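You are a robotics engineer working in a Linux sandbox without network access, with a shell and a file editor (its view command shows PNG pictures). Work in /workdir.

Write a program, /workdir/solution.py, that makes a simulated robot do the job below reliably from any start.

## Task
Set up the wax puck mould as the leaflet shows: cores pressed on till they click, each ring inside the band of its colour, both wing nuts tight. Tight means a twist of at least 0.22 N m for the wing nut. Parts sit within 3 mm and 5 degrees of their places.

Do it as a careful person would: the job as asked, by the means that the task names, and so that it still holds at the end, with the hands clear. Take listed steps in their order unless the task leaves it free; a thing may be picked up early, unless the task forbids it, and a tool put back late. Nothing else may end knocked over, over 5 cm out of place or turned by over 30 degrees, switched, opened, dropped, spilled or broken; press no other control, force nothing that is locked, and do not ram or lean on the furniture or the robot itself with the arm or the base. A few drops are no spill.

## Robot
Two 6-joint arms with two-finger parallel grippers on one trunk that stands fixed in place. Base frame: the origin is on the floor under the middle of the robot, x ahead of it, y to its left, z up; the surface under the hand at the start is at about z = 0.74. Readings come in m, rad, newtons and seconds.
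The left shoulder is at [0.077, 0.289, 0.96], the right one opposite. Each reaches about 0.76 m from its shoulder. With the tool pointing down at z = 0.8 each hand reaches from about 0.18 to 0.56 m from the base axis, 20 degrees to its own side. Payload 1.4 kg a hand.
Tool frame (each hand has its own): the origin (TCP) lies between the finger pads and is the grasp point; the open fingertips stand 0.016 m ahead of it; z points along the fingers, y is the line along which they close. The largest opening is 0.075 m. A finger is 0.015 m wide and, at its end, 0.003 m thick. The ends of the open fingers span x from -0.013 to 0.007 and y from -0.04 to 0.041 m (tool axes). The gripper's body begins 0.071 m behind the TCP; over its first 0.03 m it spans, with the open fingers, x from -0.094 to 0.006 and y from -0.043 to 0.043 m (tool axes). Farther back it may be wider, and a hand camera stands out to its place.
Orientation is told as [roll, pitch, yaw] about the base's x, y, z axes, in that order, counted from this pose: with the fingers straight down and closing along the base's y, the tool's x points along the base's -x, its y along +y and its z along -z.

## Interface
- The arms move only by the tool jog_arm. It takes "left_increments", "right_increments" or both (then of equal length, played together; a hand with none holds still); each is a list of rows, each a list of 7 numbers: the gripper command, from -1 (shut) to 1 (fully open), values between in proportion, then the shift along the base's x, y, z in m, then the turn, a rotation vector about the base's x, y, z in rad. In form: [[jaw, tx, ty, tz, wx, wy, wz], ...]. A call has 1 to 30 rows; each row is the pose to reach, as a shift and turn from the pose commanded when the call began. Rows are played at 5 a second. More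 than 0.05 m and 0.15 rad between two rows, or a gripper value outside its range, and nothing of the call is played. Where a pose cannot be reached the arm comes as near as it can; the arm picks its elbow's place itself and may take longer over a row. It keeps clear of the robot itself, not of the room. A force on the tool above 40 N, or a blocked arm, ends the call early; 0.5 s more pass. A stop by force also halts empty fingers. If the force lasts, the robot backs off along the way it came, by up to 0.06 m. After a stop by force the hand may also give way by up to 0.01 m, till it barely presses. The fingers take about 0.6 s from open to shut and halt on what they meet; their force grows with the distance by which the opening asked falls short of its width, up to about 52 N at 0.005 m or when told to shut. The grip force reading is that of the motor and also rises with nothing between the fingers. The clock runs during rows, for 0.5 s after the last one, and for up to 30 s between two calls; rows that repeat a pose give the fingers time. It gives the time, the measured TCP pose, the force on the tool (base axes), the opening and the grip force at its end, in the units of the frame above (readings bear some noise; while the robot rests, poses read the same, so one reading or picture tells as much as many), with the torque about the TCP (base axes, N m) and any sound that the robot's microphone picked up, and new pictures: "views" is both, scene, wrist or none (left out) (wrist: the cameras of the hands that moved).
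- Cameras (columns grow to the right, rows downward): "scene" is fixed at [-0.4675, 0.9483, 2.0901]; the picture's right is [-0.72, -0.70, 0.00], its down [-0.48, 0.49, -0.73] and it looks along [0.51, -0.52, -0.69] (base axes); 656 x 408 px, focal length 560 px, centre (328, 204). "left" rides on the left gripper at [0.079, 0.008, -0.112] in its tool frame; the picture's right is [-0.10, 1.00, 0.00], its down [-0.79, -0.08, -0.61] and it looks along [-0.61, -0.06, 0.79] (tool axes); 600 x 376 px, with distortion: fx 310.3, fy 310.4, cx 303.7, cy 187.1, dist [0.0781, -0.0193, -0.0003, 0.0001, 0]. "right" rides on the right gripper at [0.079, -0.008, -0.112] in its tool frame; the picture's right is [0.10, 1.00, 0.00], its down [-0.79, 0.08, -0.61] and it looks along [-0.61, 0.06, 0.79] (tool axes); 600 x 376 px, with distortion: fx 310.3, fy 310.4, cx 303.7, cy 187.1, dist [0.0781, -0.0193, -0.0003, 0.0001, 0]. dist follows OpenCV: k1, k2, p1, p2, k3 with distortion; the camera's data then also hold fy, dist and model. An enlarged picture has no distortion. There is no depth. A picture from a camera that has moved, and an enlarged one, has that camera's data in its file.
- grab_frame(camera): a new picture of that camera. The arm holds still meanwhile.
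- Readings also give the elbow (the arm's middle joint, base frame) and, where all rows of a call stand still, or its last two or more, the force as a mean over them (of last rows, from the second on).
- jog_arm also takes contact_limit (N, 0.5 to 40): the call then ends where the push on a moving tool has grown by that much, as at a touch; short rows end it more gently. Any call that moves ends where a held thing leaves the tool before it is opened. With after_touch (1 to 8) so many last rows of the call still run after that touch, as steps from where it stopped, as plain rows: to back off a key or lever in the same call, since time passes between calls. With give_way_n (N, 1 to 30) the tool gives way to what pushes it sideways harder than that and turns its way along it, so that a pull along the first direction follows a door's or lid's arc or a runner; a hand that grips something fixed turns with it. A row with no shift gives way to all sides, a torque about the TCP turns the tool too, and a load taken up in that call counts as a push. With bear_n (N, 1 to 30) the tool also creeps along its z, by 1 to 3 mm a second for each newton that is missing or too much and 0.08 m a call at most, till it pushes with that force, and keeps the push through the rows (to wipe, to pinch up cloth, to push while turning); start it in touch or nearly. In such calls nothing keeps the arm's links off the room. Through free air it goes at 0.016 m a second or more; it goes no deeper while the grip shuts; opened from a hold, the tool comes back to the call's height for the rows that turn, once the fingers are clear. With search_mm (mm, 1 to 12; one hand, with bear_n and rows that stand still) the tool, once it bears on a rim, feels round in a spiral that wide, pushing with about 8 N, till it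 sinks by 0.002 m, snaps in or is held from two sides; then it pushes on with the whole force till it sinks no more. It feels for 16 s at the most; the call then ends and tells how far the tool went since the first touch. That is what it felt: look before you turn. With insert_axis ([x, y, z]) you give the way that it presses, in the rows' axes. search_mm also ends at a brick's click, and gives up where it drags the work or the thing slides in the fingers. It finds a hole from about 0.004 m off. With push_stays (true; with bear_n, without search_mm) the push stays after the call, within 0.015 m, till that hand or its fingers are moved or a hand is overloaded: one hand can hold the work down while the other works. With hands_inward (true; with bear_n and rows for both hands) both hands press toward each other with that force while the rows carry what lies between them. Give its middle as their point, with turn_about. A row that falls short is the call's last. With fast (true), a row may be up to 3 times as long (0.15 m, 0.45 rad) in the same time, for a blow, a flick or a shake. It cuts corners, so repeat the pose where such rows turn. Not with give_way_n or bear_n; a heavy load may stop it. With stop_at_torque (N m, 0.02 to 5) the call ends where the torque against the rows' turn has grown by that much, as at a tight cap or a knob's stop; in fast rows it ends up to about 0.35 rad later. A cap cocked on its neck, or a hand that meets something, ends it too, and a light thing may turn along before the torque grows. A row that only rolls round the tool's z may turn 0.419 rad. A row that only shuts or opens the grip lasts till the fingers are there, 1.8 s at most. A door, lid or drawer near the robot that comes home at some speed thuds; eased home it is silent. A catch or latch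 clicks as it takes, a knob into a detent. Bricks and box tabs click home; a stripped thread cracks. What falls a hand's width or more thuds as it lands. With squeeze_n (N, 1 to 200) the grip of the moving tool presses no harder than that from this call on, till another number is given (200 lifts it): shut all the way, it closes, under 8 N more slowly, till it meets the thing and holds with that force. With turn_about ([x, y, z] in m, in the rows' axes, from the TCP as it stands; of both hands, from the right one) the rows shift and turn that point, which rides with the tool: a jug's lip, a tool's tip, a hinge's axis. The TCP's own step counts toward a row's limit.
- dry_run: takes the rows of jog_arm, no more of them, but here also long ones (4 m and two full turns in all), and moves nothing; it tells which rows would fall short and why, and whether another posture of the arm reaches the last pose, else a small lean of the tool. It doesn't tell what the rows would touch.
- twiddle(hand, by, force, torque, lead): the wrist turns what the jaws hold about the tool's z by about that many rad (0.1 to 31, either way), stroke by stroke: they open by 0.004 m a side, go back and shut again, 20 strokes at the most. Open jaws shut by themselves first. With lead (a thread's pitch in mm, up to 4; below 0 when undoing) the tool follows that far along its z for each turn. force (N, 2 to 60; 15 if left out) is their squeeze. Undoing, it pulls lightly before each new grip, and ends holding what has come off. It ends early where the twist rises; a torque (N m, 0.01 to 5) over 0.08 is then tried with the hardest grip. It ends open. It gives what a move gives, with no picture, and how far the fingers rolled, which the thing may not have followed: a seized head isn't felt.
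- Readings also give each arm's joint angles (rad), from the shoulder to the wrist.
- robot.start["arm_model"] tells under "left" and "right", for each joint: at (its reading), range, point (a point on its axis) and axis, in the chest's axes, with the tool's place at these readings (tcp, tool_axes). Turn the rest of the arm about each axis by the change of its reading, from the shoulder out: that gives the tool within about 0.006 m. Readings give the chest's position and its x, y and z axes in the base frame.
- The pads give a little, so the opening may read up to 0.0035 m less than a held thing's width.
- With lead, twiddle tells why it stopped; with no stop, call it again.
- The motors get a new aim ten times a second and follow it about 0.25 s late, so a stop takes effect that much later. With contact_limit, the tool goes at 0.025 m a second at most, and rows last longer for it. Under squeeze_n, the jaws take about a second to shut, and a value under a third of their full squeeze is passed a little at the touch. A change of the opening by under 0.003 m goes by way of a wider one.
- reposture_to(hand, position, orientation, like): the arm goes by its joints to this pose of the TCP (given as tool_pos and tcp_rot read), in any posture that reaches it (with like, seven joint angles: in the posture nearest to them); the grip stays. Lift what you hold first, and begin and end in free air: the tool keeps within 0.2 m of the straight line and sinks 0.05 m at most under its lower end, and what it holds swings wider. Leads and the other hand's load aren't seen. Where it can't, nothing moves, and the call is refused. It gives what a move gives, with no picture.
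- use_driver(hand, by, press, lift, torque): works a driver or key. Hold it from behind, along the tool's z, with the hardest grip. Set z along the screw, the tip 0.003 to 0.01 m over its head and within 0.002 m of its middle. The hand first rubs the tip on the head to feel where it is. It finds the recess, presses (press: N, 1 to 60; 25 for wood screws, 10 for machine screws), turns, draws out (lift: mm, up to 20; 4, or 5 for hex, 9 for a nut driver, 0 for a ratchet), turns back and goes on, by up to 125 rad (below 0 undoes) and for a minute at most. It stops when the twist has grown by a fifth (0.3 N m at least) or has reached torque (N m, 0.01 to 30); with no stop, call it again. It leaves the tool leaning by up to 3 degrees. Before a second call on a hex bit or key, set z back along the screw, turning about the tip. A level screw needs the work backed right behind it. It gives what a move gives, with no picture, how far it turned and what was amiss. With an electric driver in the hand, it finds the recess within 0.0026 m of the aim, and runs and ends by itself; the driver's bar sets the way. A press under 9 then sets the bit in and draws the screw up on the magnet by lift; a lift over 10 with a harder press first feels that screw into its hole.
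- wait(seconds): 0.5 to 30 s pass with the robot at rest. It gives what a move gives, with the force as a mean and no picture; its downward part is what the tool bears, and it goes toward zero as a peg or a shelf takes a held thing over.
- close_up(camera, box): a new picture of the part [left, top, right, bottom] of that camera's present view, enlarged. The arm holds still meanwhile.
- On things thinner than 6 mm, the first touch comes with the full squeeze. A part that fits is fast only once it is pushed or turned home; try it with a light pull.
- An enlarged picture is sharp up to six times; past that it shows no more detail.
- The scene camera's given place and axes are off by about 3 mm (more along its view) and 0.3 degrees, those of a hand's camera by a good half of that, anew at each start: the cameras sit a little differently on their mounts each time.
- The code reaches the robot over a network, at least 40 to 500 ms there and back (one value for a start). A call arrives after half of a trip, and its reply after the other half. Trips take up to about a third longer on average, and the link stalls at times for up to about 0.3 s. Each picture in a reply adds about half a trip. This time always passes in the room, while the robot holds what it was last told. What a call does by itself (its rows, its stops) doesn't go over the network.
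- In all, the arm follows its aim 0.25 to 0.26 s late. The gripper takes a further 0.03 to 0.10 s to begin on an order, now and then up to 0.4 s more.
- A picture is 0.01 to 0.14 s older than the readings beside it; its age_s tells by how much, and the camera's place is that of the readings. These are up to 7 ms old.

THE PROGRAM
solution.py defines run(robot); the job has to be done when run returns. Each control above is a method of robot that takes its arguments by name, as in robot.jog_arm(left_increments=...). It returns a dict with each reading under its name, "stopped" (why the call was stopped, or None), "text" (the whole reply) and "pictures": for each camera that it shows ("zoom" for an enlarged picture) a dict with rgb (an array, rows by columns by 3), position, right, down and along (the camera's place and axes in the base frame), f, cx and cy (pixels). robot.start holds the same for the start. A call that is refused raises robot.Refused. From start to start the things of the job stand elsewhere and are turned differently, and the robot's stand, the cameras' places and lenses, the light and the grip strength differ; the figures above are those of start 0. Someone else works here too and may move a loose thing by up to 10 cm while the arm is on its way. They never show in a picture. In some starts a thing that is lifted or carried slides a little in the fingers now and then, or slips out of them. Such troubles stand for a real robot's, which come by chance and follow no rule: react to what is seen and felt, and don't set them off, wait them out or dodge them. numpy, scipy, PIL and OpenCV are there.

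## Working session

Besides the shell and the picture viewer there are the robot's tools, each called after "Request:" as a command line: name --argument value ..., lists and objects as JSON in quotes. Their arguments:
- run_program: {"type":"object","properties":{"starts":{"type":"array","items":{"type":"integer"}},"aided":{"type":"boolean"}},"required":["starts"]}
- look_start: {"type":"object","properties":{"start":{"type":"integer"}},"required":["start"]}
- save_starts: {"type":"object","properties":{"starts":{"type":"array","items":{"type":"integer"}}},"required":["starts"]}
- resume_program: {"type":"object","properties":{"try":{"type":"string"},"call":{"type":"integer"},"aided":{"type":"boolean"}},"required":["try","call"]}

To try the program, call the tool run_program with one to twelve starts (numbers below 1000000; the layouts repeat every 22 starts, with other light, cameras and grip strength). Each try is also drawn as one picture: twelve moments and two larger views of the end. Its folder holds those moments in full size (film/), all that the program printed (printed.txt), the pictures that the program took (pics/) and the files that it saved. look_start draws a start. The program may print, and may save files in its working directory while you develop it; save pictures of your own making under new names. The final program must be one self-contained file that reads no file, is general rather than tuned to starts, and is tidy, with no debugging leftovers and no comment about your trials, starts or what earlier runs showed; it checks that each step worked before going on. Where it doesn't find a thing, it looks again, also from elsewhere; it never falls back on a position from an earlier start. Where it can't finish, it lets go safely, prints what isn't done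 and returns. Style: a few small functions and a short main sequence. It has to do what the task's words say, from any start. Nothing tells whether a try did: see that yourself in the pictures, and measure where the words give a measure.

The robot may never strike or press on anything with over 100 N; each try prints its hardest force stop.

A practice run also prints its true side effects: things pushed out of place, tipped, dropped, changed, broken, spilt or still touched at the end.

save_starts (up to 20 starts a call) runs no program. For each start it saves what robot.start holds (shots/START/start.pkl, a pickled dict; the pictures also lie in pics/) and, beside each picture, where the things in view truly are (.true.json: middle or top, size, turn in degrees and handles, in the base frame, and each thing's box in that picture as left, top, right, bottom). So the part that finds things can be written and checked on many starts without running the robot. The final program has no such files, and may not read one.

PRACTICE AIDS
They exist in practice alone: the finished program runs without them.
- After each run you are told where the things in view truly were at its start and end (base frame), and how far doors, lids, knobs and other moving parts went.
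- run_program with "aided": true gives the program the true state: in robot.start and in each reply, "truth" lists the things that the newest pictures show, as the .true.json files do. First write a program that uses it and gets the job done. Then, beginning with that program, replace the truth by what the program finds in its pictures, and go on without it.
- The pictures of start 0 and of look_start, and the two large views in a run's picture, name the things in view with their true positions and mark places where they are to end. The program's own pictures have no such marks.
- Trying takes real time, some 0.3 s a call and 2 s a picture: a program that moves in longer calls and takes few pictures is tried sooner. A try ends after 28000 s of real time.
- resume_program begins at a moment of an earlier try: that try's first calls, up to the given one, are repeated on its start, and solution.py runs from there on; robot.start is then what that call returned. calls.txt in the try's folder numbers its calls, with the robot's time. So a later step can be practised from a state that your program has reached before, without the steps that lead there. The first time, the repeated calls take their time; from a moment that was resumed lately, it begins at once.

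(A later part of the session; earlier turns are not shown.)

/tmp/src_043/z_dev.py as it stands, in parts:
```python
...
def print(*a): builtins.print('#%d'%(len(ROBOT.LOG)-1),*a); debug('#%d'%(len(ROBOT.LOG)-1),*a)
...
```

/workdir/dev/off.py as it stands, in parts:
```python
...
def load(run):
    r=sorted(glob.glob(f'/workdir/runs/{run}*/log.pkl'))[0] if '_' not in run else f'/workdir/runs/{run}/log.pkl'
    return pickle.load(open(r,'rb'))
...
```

```bash
cd /workdir/dev; sed -n '/^MOVE/,$p' ../runs/043_start275/debug.txt | head -60 | cut -c1-130; python3 - <<'E'
from off import *
L=load('043_start275')
print([(k,L[k][2]['note'].get('kind')) for k in range(54,104) if 'pics' in L[k][2]])
E
```

```text
MOVE disc left (0.041, -0.04) cost 6.2 lean 0.95 [0.524 0.324 0.758] #54
  #56 see disc 0.97 [-1.2  0.7  2.7 21.8  8.6 -0.1]
  #60 see disc 0.65 [ 0.3 -0.4 -0.2 20.4  6.1 -0.5]
  grasp miss [-0.154  1.851  0.835  3.451]
  #62 see disc 0.57 [-1.   1.6  0.6  3.3  3.9  0.1]
  #66 see disc 0.52 [-0.9  1.5 -1.7  7.8 -3.3 -0.1]
  #67 see mould 0.69 [ 1.8  1.8  1.6  2.8 -1.2  0.5]
  peck 0 [-0.8 -0.   0. ] [-0.1 -1.4 -1.9]
  #71 see disc 0.40 [ 0.4  3.8  1.6 37.6  8.3 -0.1]
  #72 see mould 0.60 [-1.3 -1.1 -0.9  1.5  1.7 -2.2]
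  peck 1 [-0.8 -0.1  0. ] [ 0.5  1.2 -0.4]
  peck 2 [-0.8 -0.1  0. ] [ 0.3 -2.3  0. ]
  peck 3 [-0.4  0.4  0. ] [-0.5  1.4  0.5]
  #80 see disc 0.36 [ -3.1  -1.8  -1.1 -25.   11.2  -0.5]
  #81 see mould 0.55 [-0.9 -0.1 -0.1  0.3  3.3 -1.2]
  peck 4 [-1.8 -0.2  0. ] [-2.1 -0.4 -0.5]
  peck 5 [ 0.3 -0.4  0. ] [-0.  -1.  -1.1]
  peck 6 [-1.2  0.9  0. ] [-1.6  1.5 -1.9]
  #89 see disc 0.33 [-5.8  1.8  1.2 -9.2 39.5  0.1]
  #90 see mould 0.59 [ 0.1 -0.9 -0.  -0.5 -0.7 -0.7]
  peck 7 [-1.5 -1.1  0. ] [-0.4 -3.   0.3]
  peck 8 [0.8 0.5 0. ] [0.4 0.8 0.4]
  peck 9 [-2.6  0.3  0. ] [-2.6  2.3  0.5]
  #98 see disc 0.27 [-3.1  3.2 -1.2  4.6 -5.8 -0.3]
#98 Setback: the disc is not where it was
  #101 see disc 0.36 [ 0.2  2.3  0.6 11.8 -1.7  0.1]
  #106 see disc 0.93 [-0.4 -1.3  2.8 22.5  8.7  0.3]
disc [(0.77, [0.515, 0.191, 0.75]), (0.77, [0.519, 0.258, 0.754]), (0.75, [0.51, 0.123, 0.749]), (0.75, [0.526, 0.322, 0.754])]
core [(0.9, [0.5, 0.053, 0.737]), (0.78, [0.437, -0.051, 0.739]), (0.75, [0.396, -0.068, 0.74]), (0.63, [0.316, -0.317, 0.742])]
orange ring [(0.88, [0.386, 0.404, 0.744]), (0.88, [0.385, 0.224, 0.741])]
teal ring [(0.86, [0.324, -0.03, 0.737]), (0.83, [0.709, 0.216, 0.74])]
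clamp plate [(0.62, [0.671, -0.341, 0.74])]
washer [(0.52, [0.523, -0.015, 0.736]), (0.51, [0.405, -0.251, 0.736])]
wing nut [(0.61, [0.463, -0.318, 0.736]), (0.61, [0.482, -0.224, 0.737])]
MOVE disc right (-0.041, -0.04) cost 5.4 lean 0.88 [0.515 0.191 0.75 ] #133
  #137 see disc 0.99 [-4.3 -1.6 11.6 14.5  8.  40.1]
  #142 see disc 0.88 [-1.6  1.8  0.  14.6  7.7  1.2]
  grasp miss [ 0.785  2.271 -0.673  2.425]
  #144 see disc 0.88 [ 0.4  1.4  2.2 -0.9 -4.8 -0. ]
  #147 see disc 0.94 [-1.   0.4  0.8  0.8 -1.3  0. ]
  #148 see mould 0.90 [ 0.7  3.3  2.3 -1.3 -4.3 -0. ]
  peck 0 [-0.8 -0.1  0. ] [ 2.3 -1.3  0.2]
  #151 see disc 0.90 [ 0.  -0.3 -0.9 -0.1  1.1  0. ]
  #152 see mould 0.87 [-0.8  0.5 -0.8 -0.3  1.5  1.6]
  peck 1 [-0.8 -0.1  0. ] [-1.1 -0.5 -7.6]
  pressed [ 1.833 -1.036 -0.101  7.32  -9.412 -5.076]
  #158 see mould 0.82 [-0.2 -0.7 -0.1 -0.8 -0.7 -0.1]
  #159 see disc 0.89 [-0.8 -1.   0.2  0.1  1.  -0. ]
  seated [-0.284  0.614  0.152] 0.002
MOVE disc left (0.041, -0.04) cost 6.4 lean 0.95 [0.519 0.258 0.754] #159
  #162 see disc 0.98 [-0.5 -0.8  5.4 13.   6.8  1.4]
  #166 see disc 0.94 [-0.5  0.1 -0.2 14.3  4.8 -0.8]
  grasp miss [-1.87   0.259 -0.332  4.758]
  #172 see disc 0.93 [ 0.1  0.1 -0.2 13.8  5.3 -0.8]
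  grasp miss [-0.454 -0.218 -1.23   2.648]
  #174 see disc 0.91 [  1.3   1.8   1.5  -4.4 -12.4  -0. ]
  #177 see disc 0.64 [-0.7  0.3  0.5  3.   1.2 -0.1]
  #178 see mould 0.78 [ 0.8 -0.1 -0.1  4.5  2.2 -2.1]
  peck 0 [-0.8 -0.   0. ] [ -0.7   0.4 -10.1]
  pressed [  0.609   0.912   2.535   8.623 -10.632   5.88 ]
[(56, 'disc'), (60, 'disc'), (62, 'disc'), (65, None), (66, 'disc'), (67, 'mould'), (70, None), (71, 'disc'), (72, 'mould'), (79, None), (80, 'disc'), (81, 'mould'), (88, None), (89, 'disc'), (90, 'mould'), (97, None), (98, 'disc'), (100, None), (101, 'disc')]
```

```bash
cd /workdir; ls; wc -l src/*; cat dev/final.sh; cat dev/mk.sh
```

```text
dev
old
pics
runs
shots
solution.py
src
start0
  155 src/a_geo.py
  136 src/b_view.py
  191 src/c_parts.py
   93 src/c_sight.py
  159 src/d_arm.py
  189 src/e_plan.py
  185 src/f_find.py
  191 src/g_work.py
  123 src/h_nuts.py
   32 src/y_main.py
   53 src/z_dev.py
 1507 total
cd /workdir; cat src/[a-y]_*.py | grep -v '^ *debug\(_fit\)\?(' > solution.py
python3 - <<'P'
import ast,collections,builtins
src=open('/workdir/solution.py').read(); t=ast.parse(src)
loads=collections.Counter(n.id for n in ast.walk(t) if isinstance(n,ast.Name) and isinstance(n.ctx,ast.Load))
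attrs=collections.Counter(n.attr for n in ast.walk(t) if isinstance(n,ast.Attribute) and isinstance(n.ctx,ast.Load))
top=set()
for n in t.body:
    if isinstance(n,(ast.Import,ast.ImportFrom)): top|={a.asname or a.name for a in n.names}
    elif isinstance(n,(ast.FunctionDef,ast.ClassDef)): top.add(n.name)
    elif isinstance(n,ast.Assign): top|={m.id for x in n.targets for m in ast.walk(x) if isinstance(m,ast.Name)}
print('unused top:',[k for k in top if not loads[k]])
for c in t.body:
    if isinstance(c,ast.ClassDef):
        names={f.name for f in c.body if isinstance(f,ast.FunctionDef)}|{f.target.id for f in c.body if isinstance(f,ast.AnnAssign)}|{n.attr for n in ast.walk(c) if isinstance(n,ast.Attribute) and isinstance(n.ctx,ast.Store)}
        print(c.name,[k for k in names if not attrs[k] and k!='__init__'])
for f in ast.walk(t):
    if isinstance(f,ast.FunctionDef):
        st={n.id for n in ast.walk(f) if isinstance(n,ast.Name) and isinstance(n.ctx,ast.Store)}|{a.arg for g in ast.walk(f) if isinstance(g,(ast.FunctionDef,ast.Lambda)) for a in g.args.args+[x for x in (g.args.vararg,g.args.kwarg) if x]}|{g.name for g in ast.walk(f) if isinstance(g,ast.FunctionDef)}
        ld={n.id for n in ast.walk(f) if isinstance(n,ast.Name) and isinstance(n.ctx,ast.Load)}
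        un=st-ld-{'_','self',f.name}
        if un: print('unused in',f.name,un)
        if f in t.body or any(f in c.body for c in t.body if isinstance(c,ast.ClassDef)):
            ud=ld-st-top-set(dir(builtins))-{'trouble'}
            if ud: print('UNDEFINED in',f.name,ud)
print(len(src.splitlines()),'lines; longest',max(map(len,src.splitlines())),'; debug' ,src.count('debug'), 'LOG',src.count('LOG'))
P
cd /workdir; cat src/[a-y]_*.py src/z_dev.py ${1:+dev/$1.py} > solution.py
```

```bash
cd /workdir; cat src/g_work.py
```

```text
# ---------------------------------------------------------------- moving parts

GIVE = .0008                       # how far outward a held part gives when it bears on something


def approach(plan):
    """Brings the open hand over a thing and looks where it is; tells whether it lies as the plan expects."""
    arm, thing = plan.arm, plan.thing
    arm.opening = plan.opening
    arm.tried.append(plan.start @ plan.grasp)
    arm.travel(up(thing.kind.overlap + .022) @ plan.start @ plan.grasp)
    thing.pose = rested(see(arm, thing.kind, plan.start, doubt(5, 4, .01, .1), loose=True))
    return tilt_of(inv(plan.start) @ thing.pose) < .12 and norm(step_between(plan.start, thing.pose)[3:]) < .3


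def straddle(plan):
    """Lowers the open fingers till a thing is seen to be well between them; returns the pose that they aim at."""
    arm, thing, kind, drift = plan.arm, plan.thing, plan.thing.kind, np.zeros(3)
    arm.settle(up(kind.overlap + .005) @ thing.pose @ plan.grasp, 2 * MM)
    for leniency in 1, 1, 1, 1.2, 1.4, 1.6:
        tool = shift(drift) @ rested(thing.pose) @ plan.grasp
        arm.settle(up(.003) @ tool, MM)
        if kind.tips < MM:                          # the fingertips feel for what it lies on
            arm.push(tool, [0, 1.5])
        else:
            arm.lower(tool)
        thing.pose = see(arm, kind, rested(thing.pose), doubt(1, 1, .005, .03))
        miss, bite = place_of(plan.grasp @ inv(arm.pose) @ thing.pose), kind.bite(inv(thing.pose) @ arm.pose)
        debug('  grasp miss', np.r_[miss, bite] * 1000)
        if bite > MM and (abs(miss) / leniency < [.0015, .003, max(.002, kind.tips / 3)]).all():
            return tool
        drift += .7 * thing.pose[:3, :3] @ miss * [1, 1, 0]
    raise Failed(f"the hand does not get round the {kind.name}")


def pick(bench, plan):
    """Grips a thing and lifts it; returns where it sits in the hand."""
    arm, kind, tool = plan.arm, plan.thing.kind, straddle(plan)
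    held = inv(arm.pose) @ plan.thing.pose
    arm.grip(0, kind.squeeze)
    if not arm.holds(plan.width):
        raise Failed(f"the {kind.name} is not in the hand")
    bench.carrying, held = plan, shift(-Thing(kind, held).middle * Y) @ held @ turn(Z, plan.askew)
    with suppress(Failed):
        held = see_held(plan, held)
    arm.push(up([0, .03]) @ tool, [-kind.weight], held, .01)
    arm.aim = None
    return held


def let_go(bench, plan):
    arm, bench.carrying = plan.arm, None
    arm.grip(plan.width + .012)
    arm.aim = None
    clear = up(plan.thing.kind.height + .012) @ arm.pose
    arm.go(clear, shift(-.04 * clear[:3, 2] * [1, 1, 0]) @ clear, pace=.012)


def put_down(bench, plan, spot, held):
    arm, kind = plan.arm, plan.thing.kind
    arm.travel(up(.025) @ spot @ inv(held))
    with suppress(Failed):
        held = see_held(plan, held)
    arm.go(up(.008) @ spot @ inv(held))
    arm.push(spot @ inv(held), [0, kind.weight + 1.5, kind.weight + .5], held)
    let_go(bench, plan)
    plan.thing.pose = rested(see(arm, kind, spot, doubt(3, 3, .01, .1), loose=True))


def peck(arm, kind, aim, held, force):
    """Touches a held part down on its guide with a slight wiggle; returns its pose, less the guide's height."""
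    heights = kind.entry + np.array([1.5, -3.5, -3.5, -3.5, -3.5]) * MM
    arm.push(up(heights) @ aim @ inv(held), [-1.5] + 4 * [force], held, .005, [0, 0, 1.5, -1.5, 0])
    return up(-kind.entry) @ arm.pose @ held


def slip_on(bench, plan, held):
    """Brings a held part over its seat and feels it onto its guide; returns the pose to press it to, and its hold."""
    arm, kind = plan.arm, plan.thing.kind
    on_base, drift = inv(bench.base) @ plan.end, np.zeros(3)
    arm.travel(up(kind.entry + .03 - .018 * plan.lean) @ plan.end @ inv(held))
    for k in range(30):
        if k % 3 == 1 or k == 0:
            held = see_held(plan, held)
            if kind is not PLATE:
                see_mould(bench, arm)
        if k == 0:
            on_base = shift(see_stud(bench, arm, plan.at) if plan.at in STUDS else drift) @ on_base
            arm.go(up(kind.entry + .006) @ bench.base @ on_base @ inv(held), pace=.005)
        spiral = kind.play * np.sqrt(max(k - 2, 0)) * turn(Z, 2.4 * k)[:3, 0] * [1 + plan.lean ** 2 / 2, 1, 1]
        spot = shift(turn(Z, arm.joints[0])[:3, :3] @ (spiral - GIVE * X)) @ bench.base @ on_base
        miss = place_of(peck(arm, kind, shift(drift) @ spot, held, 1.5 + k / 20) - spot)
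        debug('  peck', k, *[(turn(Z, -arm.bearing(spot))[:3, :3] @ v * 1000).round(1) for v in (place_of(spot - bench.base @ on_base), miss + place_of(spot - bench.base @ on_base))])
        if norm(miss[:2]) > .01:
            break
        if miss[2] < -.003:
            return shift(drift) @ spot, held
        drift -= .6 * miss * [1, 1, 0]
    raise Failed(f"the {kind.name} does not go on")


def press_home(arm, kind, aim, held):
    """Presses a held part down to its seat: a core till it clicks, a nut with a first twist."""
    arm.push(aim @ inv(held), [1, kind.weight + 1.5], held)
    if kind is CORE:                                # it stays pressed till it is let go, lest the click come undone
        for force in 3.5, 5, 7, 11, 15:
            if not arm.clicked:
                with suppress(Failed):
                    arm.push(aim @ inv(held), [force], held, .01)
                arm.push(aim @ inv(held), [1.8], held, .004)
        return
    if kind is NUT:
        turning = [arm.station(aim @ turn(Z, -angle) @ inv(held)) for angle in SPINS[1:FIRST_TWIST + 1]]
        arm.play(arm.way(turning + arm.strain(held, -2 * Z), .01), True)
        aim = aim @ turn(Z, -SPINS[FIRST_TWIST])
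    debug('  pressed', step_between(aim, arm.pose @ held) * 1000)
    arm.push(aim @ inv(held), [kind.weight + .3], held, .012)


def check_seated(bench, arm, thing, at):
    """Looks whether a part sits in its place, and if so counts it as fitted."""
    kind = thing.kind
    if kind is not PLATE:
        see_mould(bench, arm)
    off = inv(bench.seat(kind, at)) @ see(arm, kind, thing.pose, doubt(1.5, 2, .02, 1 if kind is NUT else .02))
    debug('  seated', place_of(off) * 1000, round(tilt_of(off), 3))
    if max(norm(off[:2, 3]), off[2, 3]) > .004 or tilt_of(off) > .08:
        raise Failed(f"the {kind.name} does not sit in its place")
    bench.loose.remove(thing)
    bench.fitted.append((kind, at))
    for arm in bench.arms:
        arm.tried = []


def move(bench, plan):
    """Carries out a plan and checks the outcome. If the thing lies otherwise than planned for, that is only noted."""
    if np.isinf(plan.cost):
        raise Failed("a part or its place is out of reach")
    arm, thing, kind = plan.arm, plan.thing, plan.thing.kind
    debug('MOVE', kind.name, arm.name, plan.at, 'cost %.1f lean %.2f' % (plan.cost, plan.lean), place_of(plan.start), '#%d' % (len(arm.robot.LOG) - 1))
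    bench.arms[arm.side > 0].park()
    if kind is PLATE and plan.at and not thing.fallen:              # once held, it hides the base from the camera
        on_base = inv(bench.base) @ plan.end
        arm.travel(up(.03) @ plan.end @ plan.grasp @ shift(.05 * plan.lean * (X - Z)))
        see_mould(bench, arm)
        plan.end = bench.base @ on_base
    if not approach(plan):
        return
    for at in bench.free_seats(kind):
        if kind is not CORE and norm(place_of(thing.pose - bench.seat(kind, at))[:2]) < .008:
            with suppress(Failed):
                return check_seated(bench, arm, thing, at)
    held = pick(bench, plan)
    if not plan.at:
        return put_down(bench, plan, plan.end, held)
    aim, held = slip_on(bench, plan, held)
    bench.carrying = None
    press_home(arm, kind, aim, held)
    let_go(bench, plan)
    thing.pose, thing.fallen = bench.seat(kind, plan.at), True
    if kind is not CORE or arm.clicked:             # a core that isn't fast is taken up again
        check_seated(bench, arm, thing, plan.at)


def free_hands(bench):
    """Puts back what a hand still holds and draws both hands back."""
    plan, bench.carrying = bench.carrying, None
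    if plan and plan.arm.holds(plan.width):
        put_down(bench, plan, plan.start, inv(plan.grasp))
    for arm in bench.arms:
        if arm.opening < .025:
            arm.grip(max(arm.read("finger_gap") + .012, .028))
        arm.park()


def make_room(bench):
    """Brings out any part that the earlier steps would shut in."""
    for thing in bench.loose:
        if shut_in(bench, thing):
            spots = free_spots(bench, thing)[:4]
            move(bench, cheapest(best_plan(bench, thing, bench.cylinders(thing), spot) for spot in spots))


def assemble(bench):
    for _ in range(40):
        if not bench.open_steps():
            return
        move(bench, next_move(bench, bench.open_steps()[0]))
    raise Failed("the parts keep ending up out of their places")
```

```bash
cd /workdir; cat src/f_find.py
```

```text
# ---------------------------------------------------------------- finding things

def doubt(across, upward, tilt, yaw):
    """How far a pose may be off, given in mm and rad."""
    return [across * MM, across * MM, upward * MM, tilt, tilt, yaw]


def overviews(bench, attempt):
    """Enlarged pictures that cover the table, taken from a little elsewhere at each attempt."""
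    views, middle = [], 0 if bench.base is None else .4 * bench.base[1, 3]
    for arm in bench.arms:
        for x, y, lean in (.49, .265, .25), (.42, .335, .12), (.33, .265, .03), (.21, .31, 0):
            arm.opening = WIDE_OPEN
            arm.travel(shift([x, middle + (y - .06 * np.sin(2 * attempt)) * arm.side, 1.01]) @ hand_frame(0, lean))
            views += [arm.look(box) for box in ([0, 0, 310, 194], [290, 0, 600, 194])]
        arm.park()
    return views


def find_base(views, kind=BASE):
    """The base's pose, in a list that is empty if it is not found; it may also be told by the plate on it."""
    found = [thing for view in views
             for thing in sightings(view, kind, [BASE_TOP + kind.seat], doubt(12, 12, .06, .06))]
    return [levelled(up(BASE_TOP - thing.pose[2, 3]) @ thing.pose) for thing in likeliest(found)[:1]]


def viewpoints(arm, base):
    """Tool poses within reach from which the hand's camera sees the base from all sides."""
    wishes = (0, .55, .24), (-.6, .4, .33), (-1.2, 0, .22), (0, -.15, .3), (.6, .1, .2), (1.2, .3, .3)
    steps = np.arange(25)
    for yaw, lean, distance in wishes:
        eyes = place_of(arm.mount) + np.outer(distance + .003 * steps, [-.42, 0, .91])
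        frames = hand_frame(arm.bearing(base) + yaw * .95 ** steps, lean + .03 * steps)
        poses = shift(place_of(base)) @ frames @ shift(-eyes)
        poses[:, 2, 3] = np.maximum(poses[:, 2, 3], TRAVEL_HEIGHT)
        yield poses[np.argmax(arm.leeway(poses) > .006)]


def camera_mount(arm, view):
    """The camera's pose on the tool, from where it sees the open fingers."""
    fingers = locate(view, view.pose @ inv(arm.mounts_read[0]), finger_edges, doubt(2, 2, .002, .002))[0]
    return inv(fingers) @ view.pose


def calibrate(arm, base, slack):
    """Fits an arm's errors to views of the base, whose pose may be off by slack; returns the base's pose."""
    def misfit(values):
        joints, seen, weights = map(np.array, zip(*sights))
        error, step = np.split(values * sizes, [-6])
        poses = true_tool_pose(arm.side, joints, error) @ arm.mount @ seen
        return np.r_[(step_between(nudged(base, step), poses)[:, None] @ weights).ravel(), values]

    sizes = np.r_[ERROR_SIZES, slack, slack, 0, 0, 0, 2 * slack]
    values, step, sights, mounts = 0 * sizes, np.zeros(6), [], []
    for pose in viewpoints(arm, base):
        arm.travel(pose)
        view = arm.look()
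        seen = locate(view, nudged(base, step), band_edges, doubt(13, 13, .05, .05))[0]
        seen, share, information = locate(view, seen, band_edges, doubt(2, 4, .03, .03))
        mounts.append(camera_mount(arm, view))
        arm.mount = median_pose(mounts)
        if share > .55:
            covariance = inv(information) + np.diag(np.square(doubt(.5, .5, .001, .001)))
            sights.append((arm.joints + arm.lash, inv(view.pose) @ seen, np.linalg.cholesky(inv(covariance))))
            values = least_squares(misfit, values).x
            arm.error, step = np.split(values * sizes, [-6])
        debug('cal', round(share, 2), sights and round(norm(misfit(values)), 1))
    debug(arm.error * 1000, step * 1000, step_between(arm.mount, np.array(mounts)) * 1000)
    arm.park()
    if len(sights) < 4 or norm(misfit(values)) > 15:
        arm.error = 0 * ERROR_SIZES
        raise Failed(f"the {arm.name} hand's views of the base don't agree")
    return nudged(base, step)


def get_bearings(bench, attempt):
    """Finds the base and calibrates both arms on it."""
    found = (not attempt and find_base(bench.first_views)) or find_base(overviews(bench, attempt))
    if not found:
        raise Failed("the base is not in sight")
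    near, far = sorted(bench.arms, key=lambda arm: -arm.side * found[0][1, 3])
    bench.base = calibrate(far, calibrate(near, found[0], .05), 0)


def find_parts(bench, views, kind, mishap):
    """The loose parts of a kind; after a mishap they may have fallen anywhere."""
    wanted, feet = len(bench.free_seats(kind)), {kind.foot, TABLE if mishap else kind.foot}
    found = likeliest(thing for view in views for thing in sightings(view, kind, feet, doubt(2, 5, .01, .07))
                      if (abs(place_of(inv(bench.base) @ thing.pose))[:2] > [.115, .076]).any())
    known = [thing for thing in found if thing.score > kind.sure]
    if mishap and kind is bench.open_steps()[0] and len(known) < wanted:
        known += [Thing(kind, bench.seat(kind, at)) for at in SEATS[kind] if (kind, at) in bench.fitted]
        found = likeliest(found + [thing for view in views for thing in fallen_sightings(view, kind, known)])
    debug(kind.name, [(round(t.score, 2), place_of(t.pose).round(3).tolist(), *[round(tilt_of(t.pose), 2)] * t.fallen) for t in found[:6]])
    return found[:wanted]


def take_stock(bench, attempt):
    """Looks over the table for all that is left to fit, and after a mishap for the base too."""
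    views = overviews(bench, attempt)
    for base in find_base(views, BASE if bench.free_seats(PLATE) else PLATE) if attempt else []:
        if norm(place_of(base - bench.base)) < .12:
            bench.base = base @ turn(Z, np.pi * (base[:3, 0] @ bench.base[:3, 0] < 0))
    bench.loose = [thing for kind in bench.open_steps() for thing in find_parts(bench, views, kind, attempt > 0)]
    bench.board = bench.board or [[*place_of(thing.pose), .045] for thing in bench.loose if thing.kind is DISC]


def see(arm, kind, pose, unsure, edges=None, loose=False):
    """A close look at a thing near a pose: where it is. A loose one is also sought at other tilts."""
    def as_far_as_shown(seen, share, *_):
        return seen, share / max(view.shows(carried(seen, outline_of(edges, view, seen)[:, :3])).mean(), .6)

    edges, unsure = edges or kind.edges, [*unsure[:5], unsure[5] if kind.oblong else .03]
    for _ in range(2):                              # the arm may still sway at the first look
        view = arm.look_at(Thing(kind, pose).middle, 1.15 * max(kind.radius, kind.height / 2) + 3 * unsure[0])
        rough = locate(view, pose, edges, unsure)[0]
        seen, share = as_far_as_shown(*locate(view, rough, edges, np.minimum(unsure, doubt(1, 1, .02, .05))))
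        if share > .5:
            break
    if loose and (share < kind.clear or tilt_of(pose) > .08):
        other, better = as_far_as_shown(*tumbled(view, kind, pose))
        if better > max(weighed(kind, seen, share)[1] + .03, kind.sure):
            seen, share = other, better
    debug_fit(arm, kind.name, view, pose, seen, share, edges)
    if share < (.6 * kind.clear if loose else .3):
        raise Failed(f"the {kind.name} is not where it was")
    return seen if kind.oblong else spun_like(seen, pose)


def see_held(plan, held):
    """Where a thing sits in the hand, given where it was last."""
    def edges(eye):
        outline = kind.edges(eye)
        x, y, z = carried(held, outline[:, :3]).T
        return outline[(abs(y) < plan.width / 2 - .0012) | (x > .009) | (z > .018) | (kind is PLATE)]

    arm, kind = plan.arm, plan.thing.kind
    seen = inv(arm.pose) @ see(arm, kind, arm.pose @ held, doubt(2.5, 2.5, .04, .3 if kind is NUT else .05), edges)
    return seen if kind is PLATE else spun_like(seen, held)


def mould_edges(fitted, eye):
    """The edges that tell where the base is: those of the plate once it is on, till then of the bands and rings."""
    def edges(kind, at):
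        seat = np.array([*at, kind.seat])
        return kind.edges(eye - seat) + np.r_[seat, np.zeros(6)]

    if (PLATE, (0, 0)) in fitted:
        return edges(PLATE, (0, 0))
    outline = np.vstack([band_edges(eye)] + [edges(kind, at) for kind, at in fitted if kind in RINGS.values()])
    sight = eye - outline[:, :3]
    rays = outline[:, None, :3] + np.linspace(.003, .04, 12)[:, None] * (sight / sight[:, 2:])[:, None]
    parts = [(*at, kind.seat + kind.height, kind.radius) for kind, at in fitted]
    return outline[clearance(rays, parts) > -MM] if parts else outline


def see_mould(bench, arm):
    """Brings the base's pose up to date, as this arm sees it from here."""
    def edges(eye):
        outline = mould_edges(bench.fitted, eye)
        return outline[view.shows(carried(bench.base, outline[:, :3])) | (np.arange(len(outline)) % 20 == 0)]

    view = arm.look()
    seen, share, _ = locate(view, bench.base, edges, doubt(3, 2, .005, .01))
    if share < .45:
        rough = locate(view, bench.base, edges, doubt(8, 2, .005, .06))[0]
        seen, share, _ = locate(view, rough, edges, doubt(3, 2, .005, .01))
    debug_fit(arm, 'mould', view, bench.base, seen, share, edges)
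    if share < .25:
        raise Failed("the base is not where it was")
    bench.base = seen


def see_stud(bench, arm, at):
    """How far the top of a stud is from where the plate suggests (base's axes)."""
    top = guess = bench.base @ shift([*at, .053])
    view, across = arm.look_at(place_of(top) - .007 * Z, .02), 1.2
    for edges, below, least in [(washer_edges, .017, .35), (stud_edges, 0, .55)][(WASHER, at) not in bench.fitted:]:
        seen, share, _ = locate(view, guess @ up(-below), edges, doubt(across, .2, .001, .001))
        debug_fit(arm, 'stud', view, guess @ up(-below), seen, share, edges)
        if share > least:
            guess, across = seen @ up(below), .5
    return place_of(inv(top) @ guess)
```

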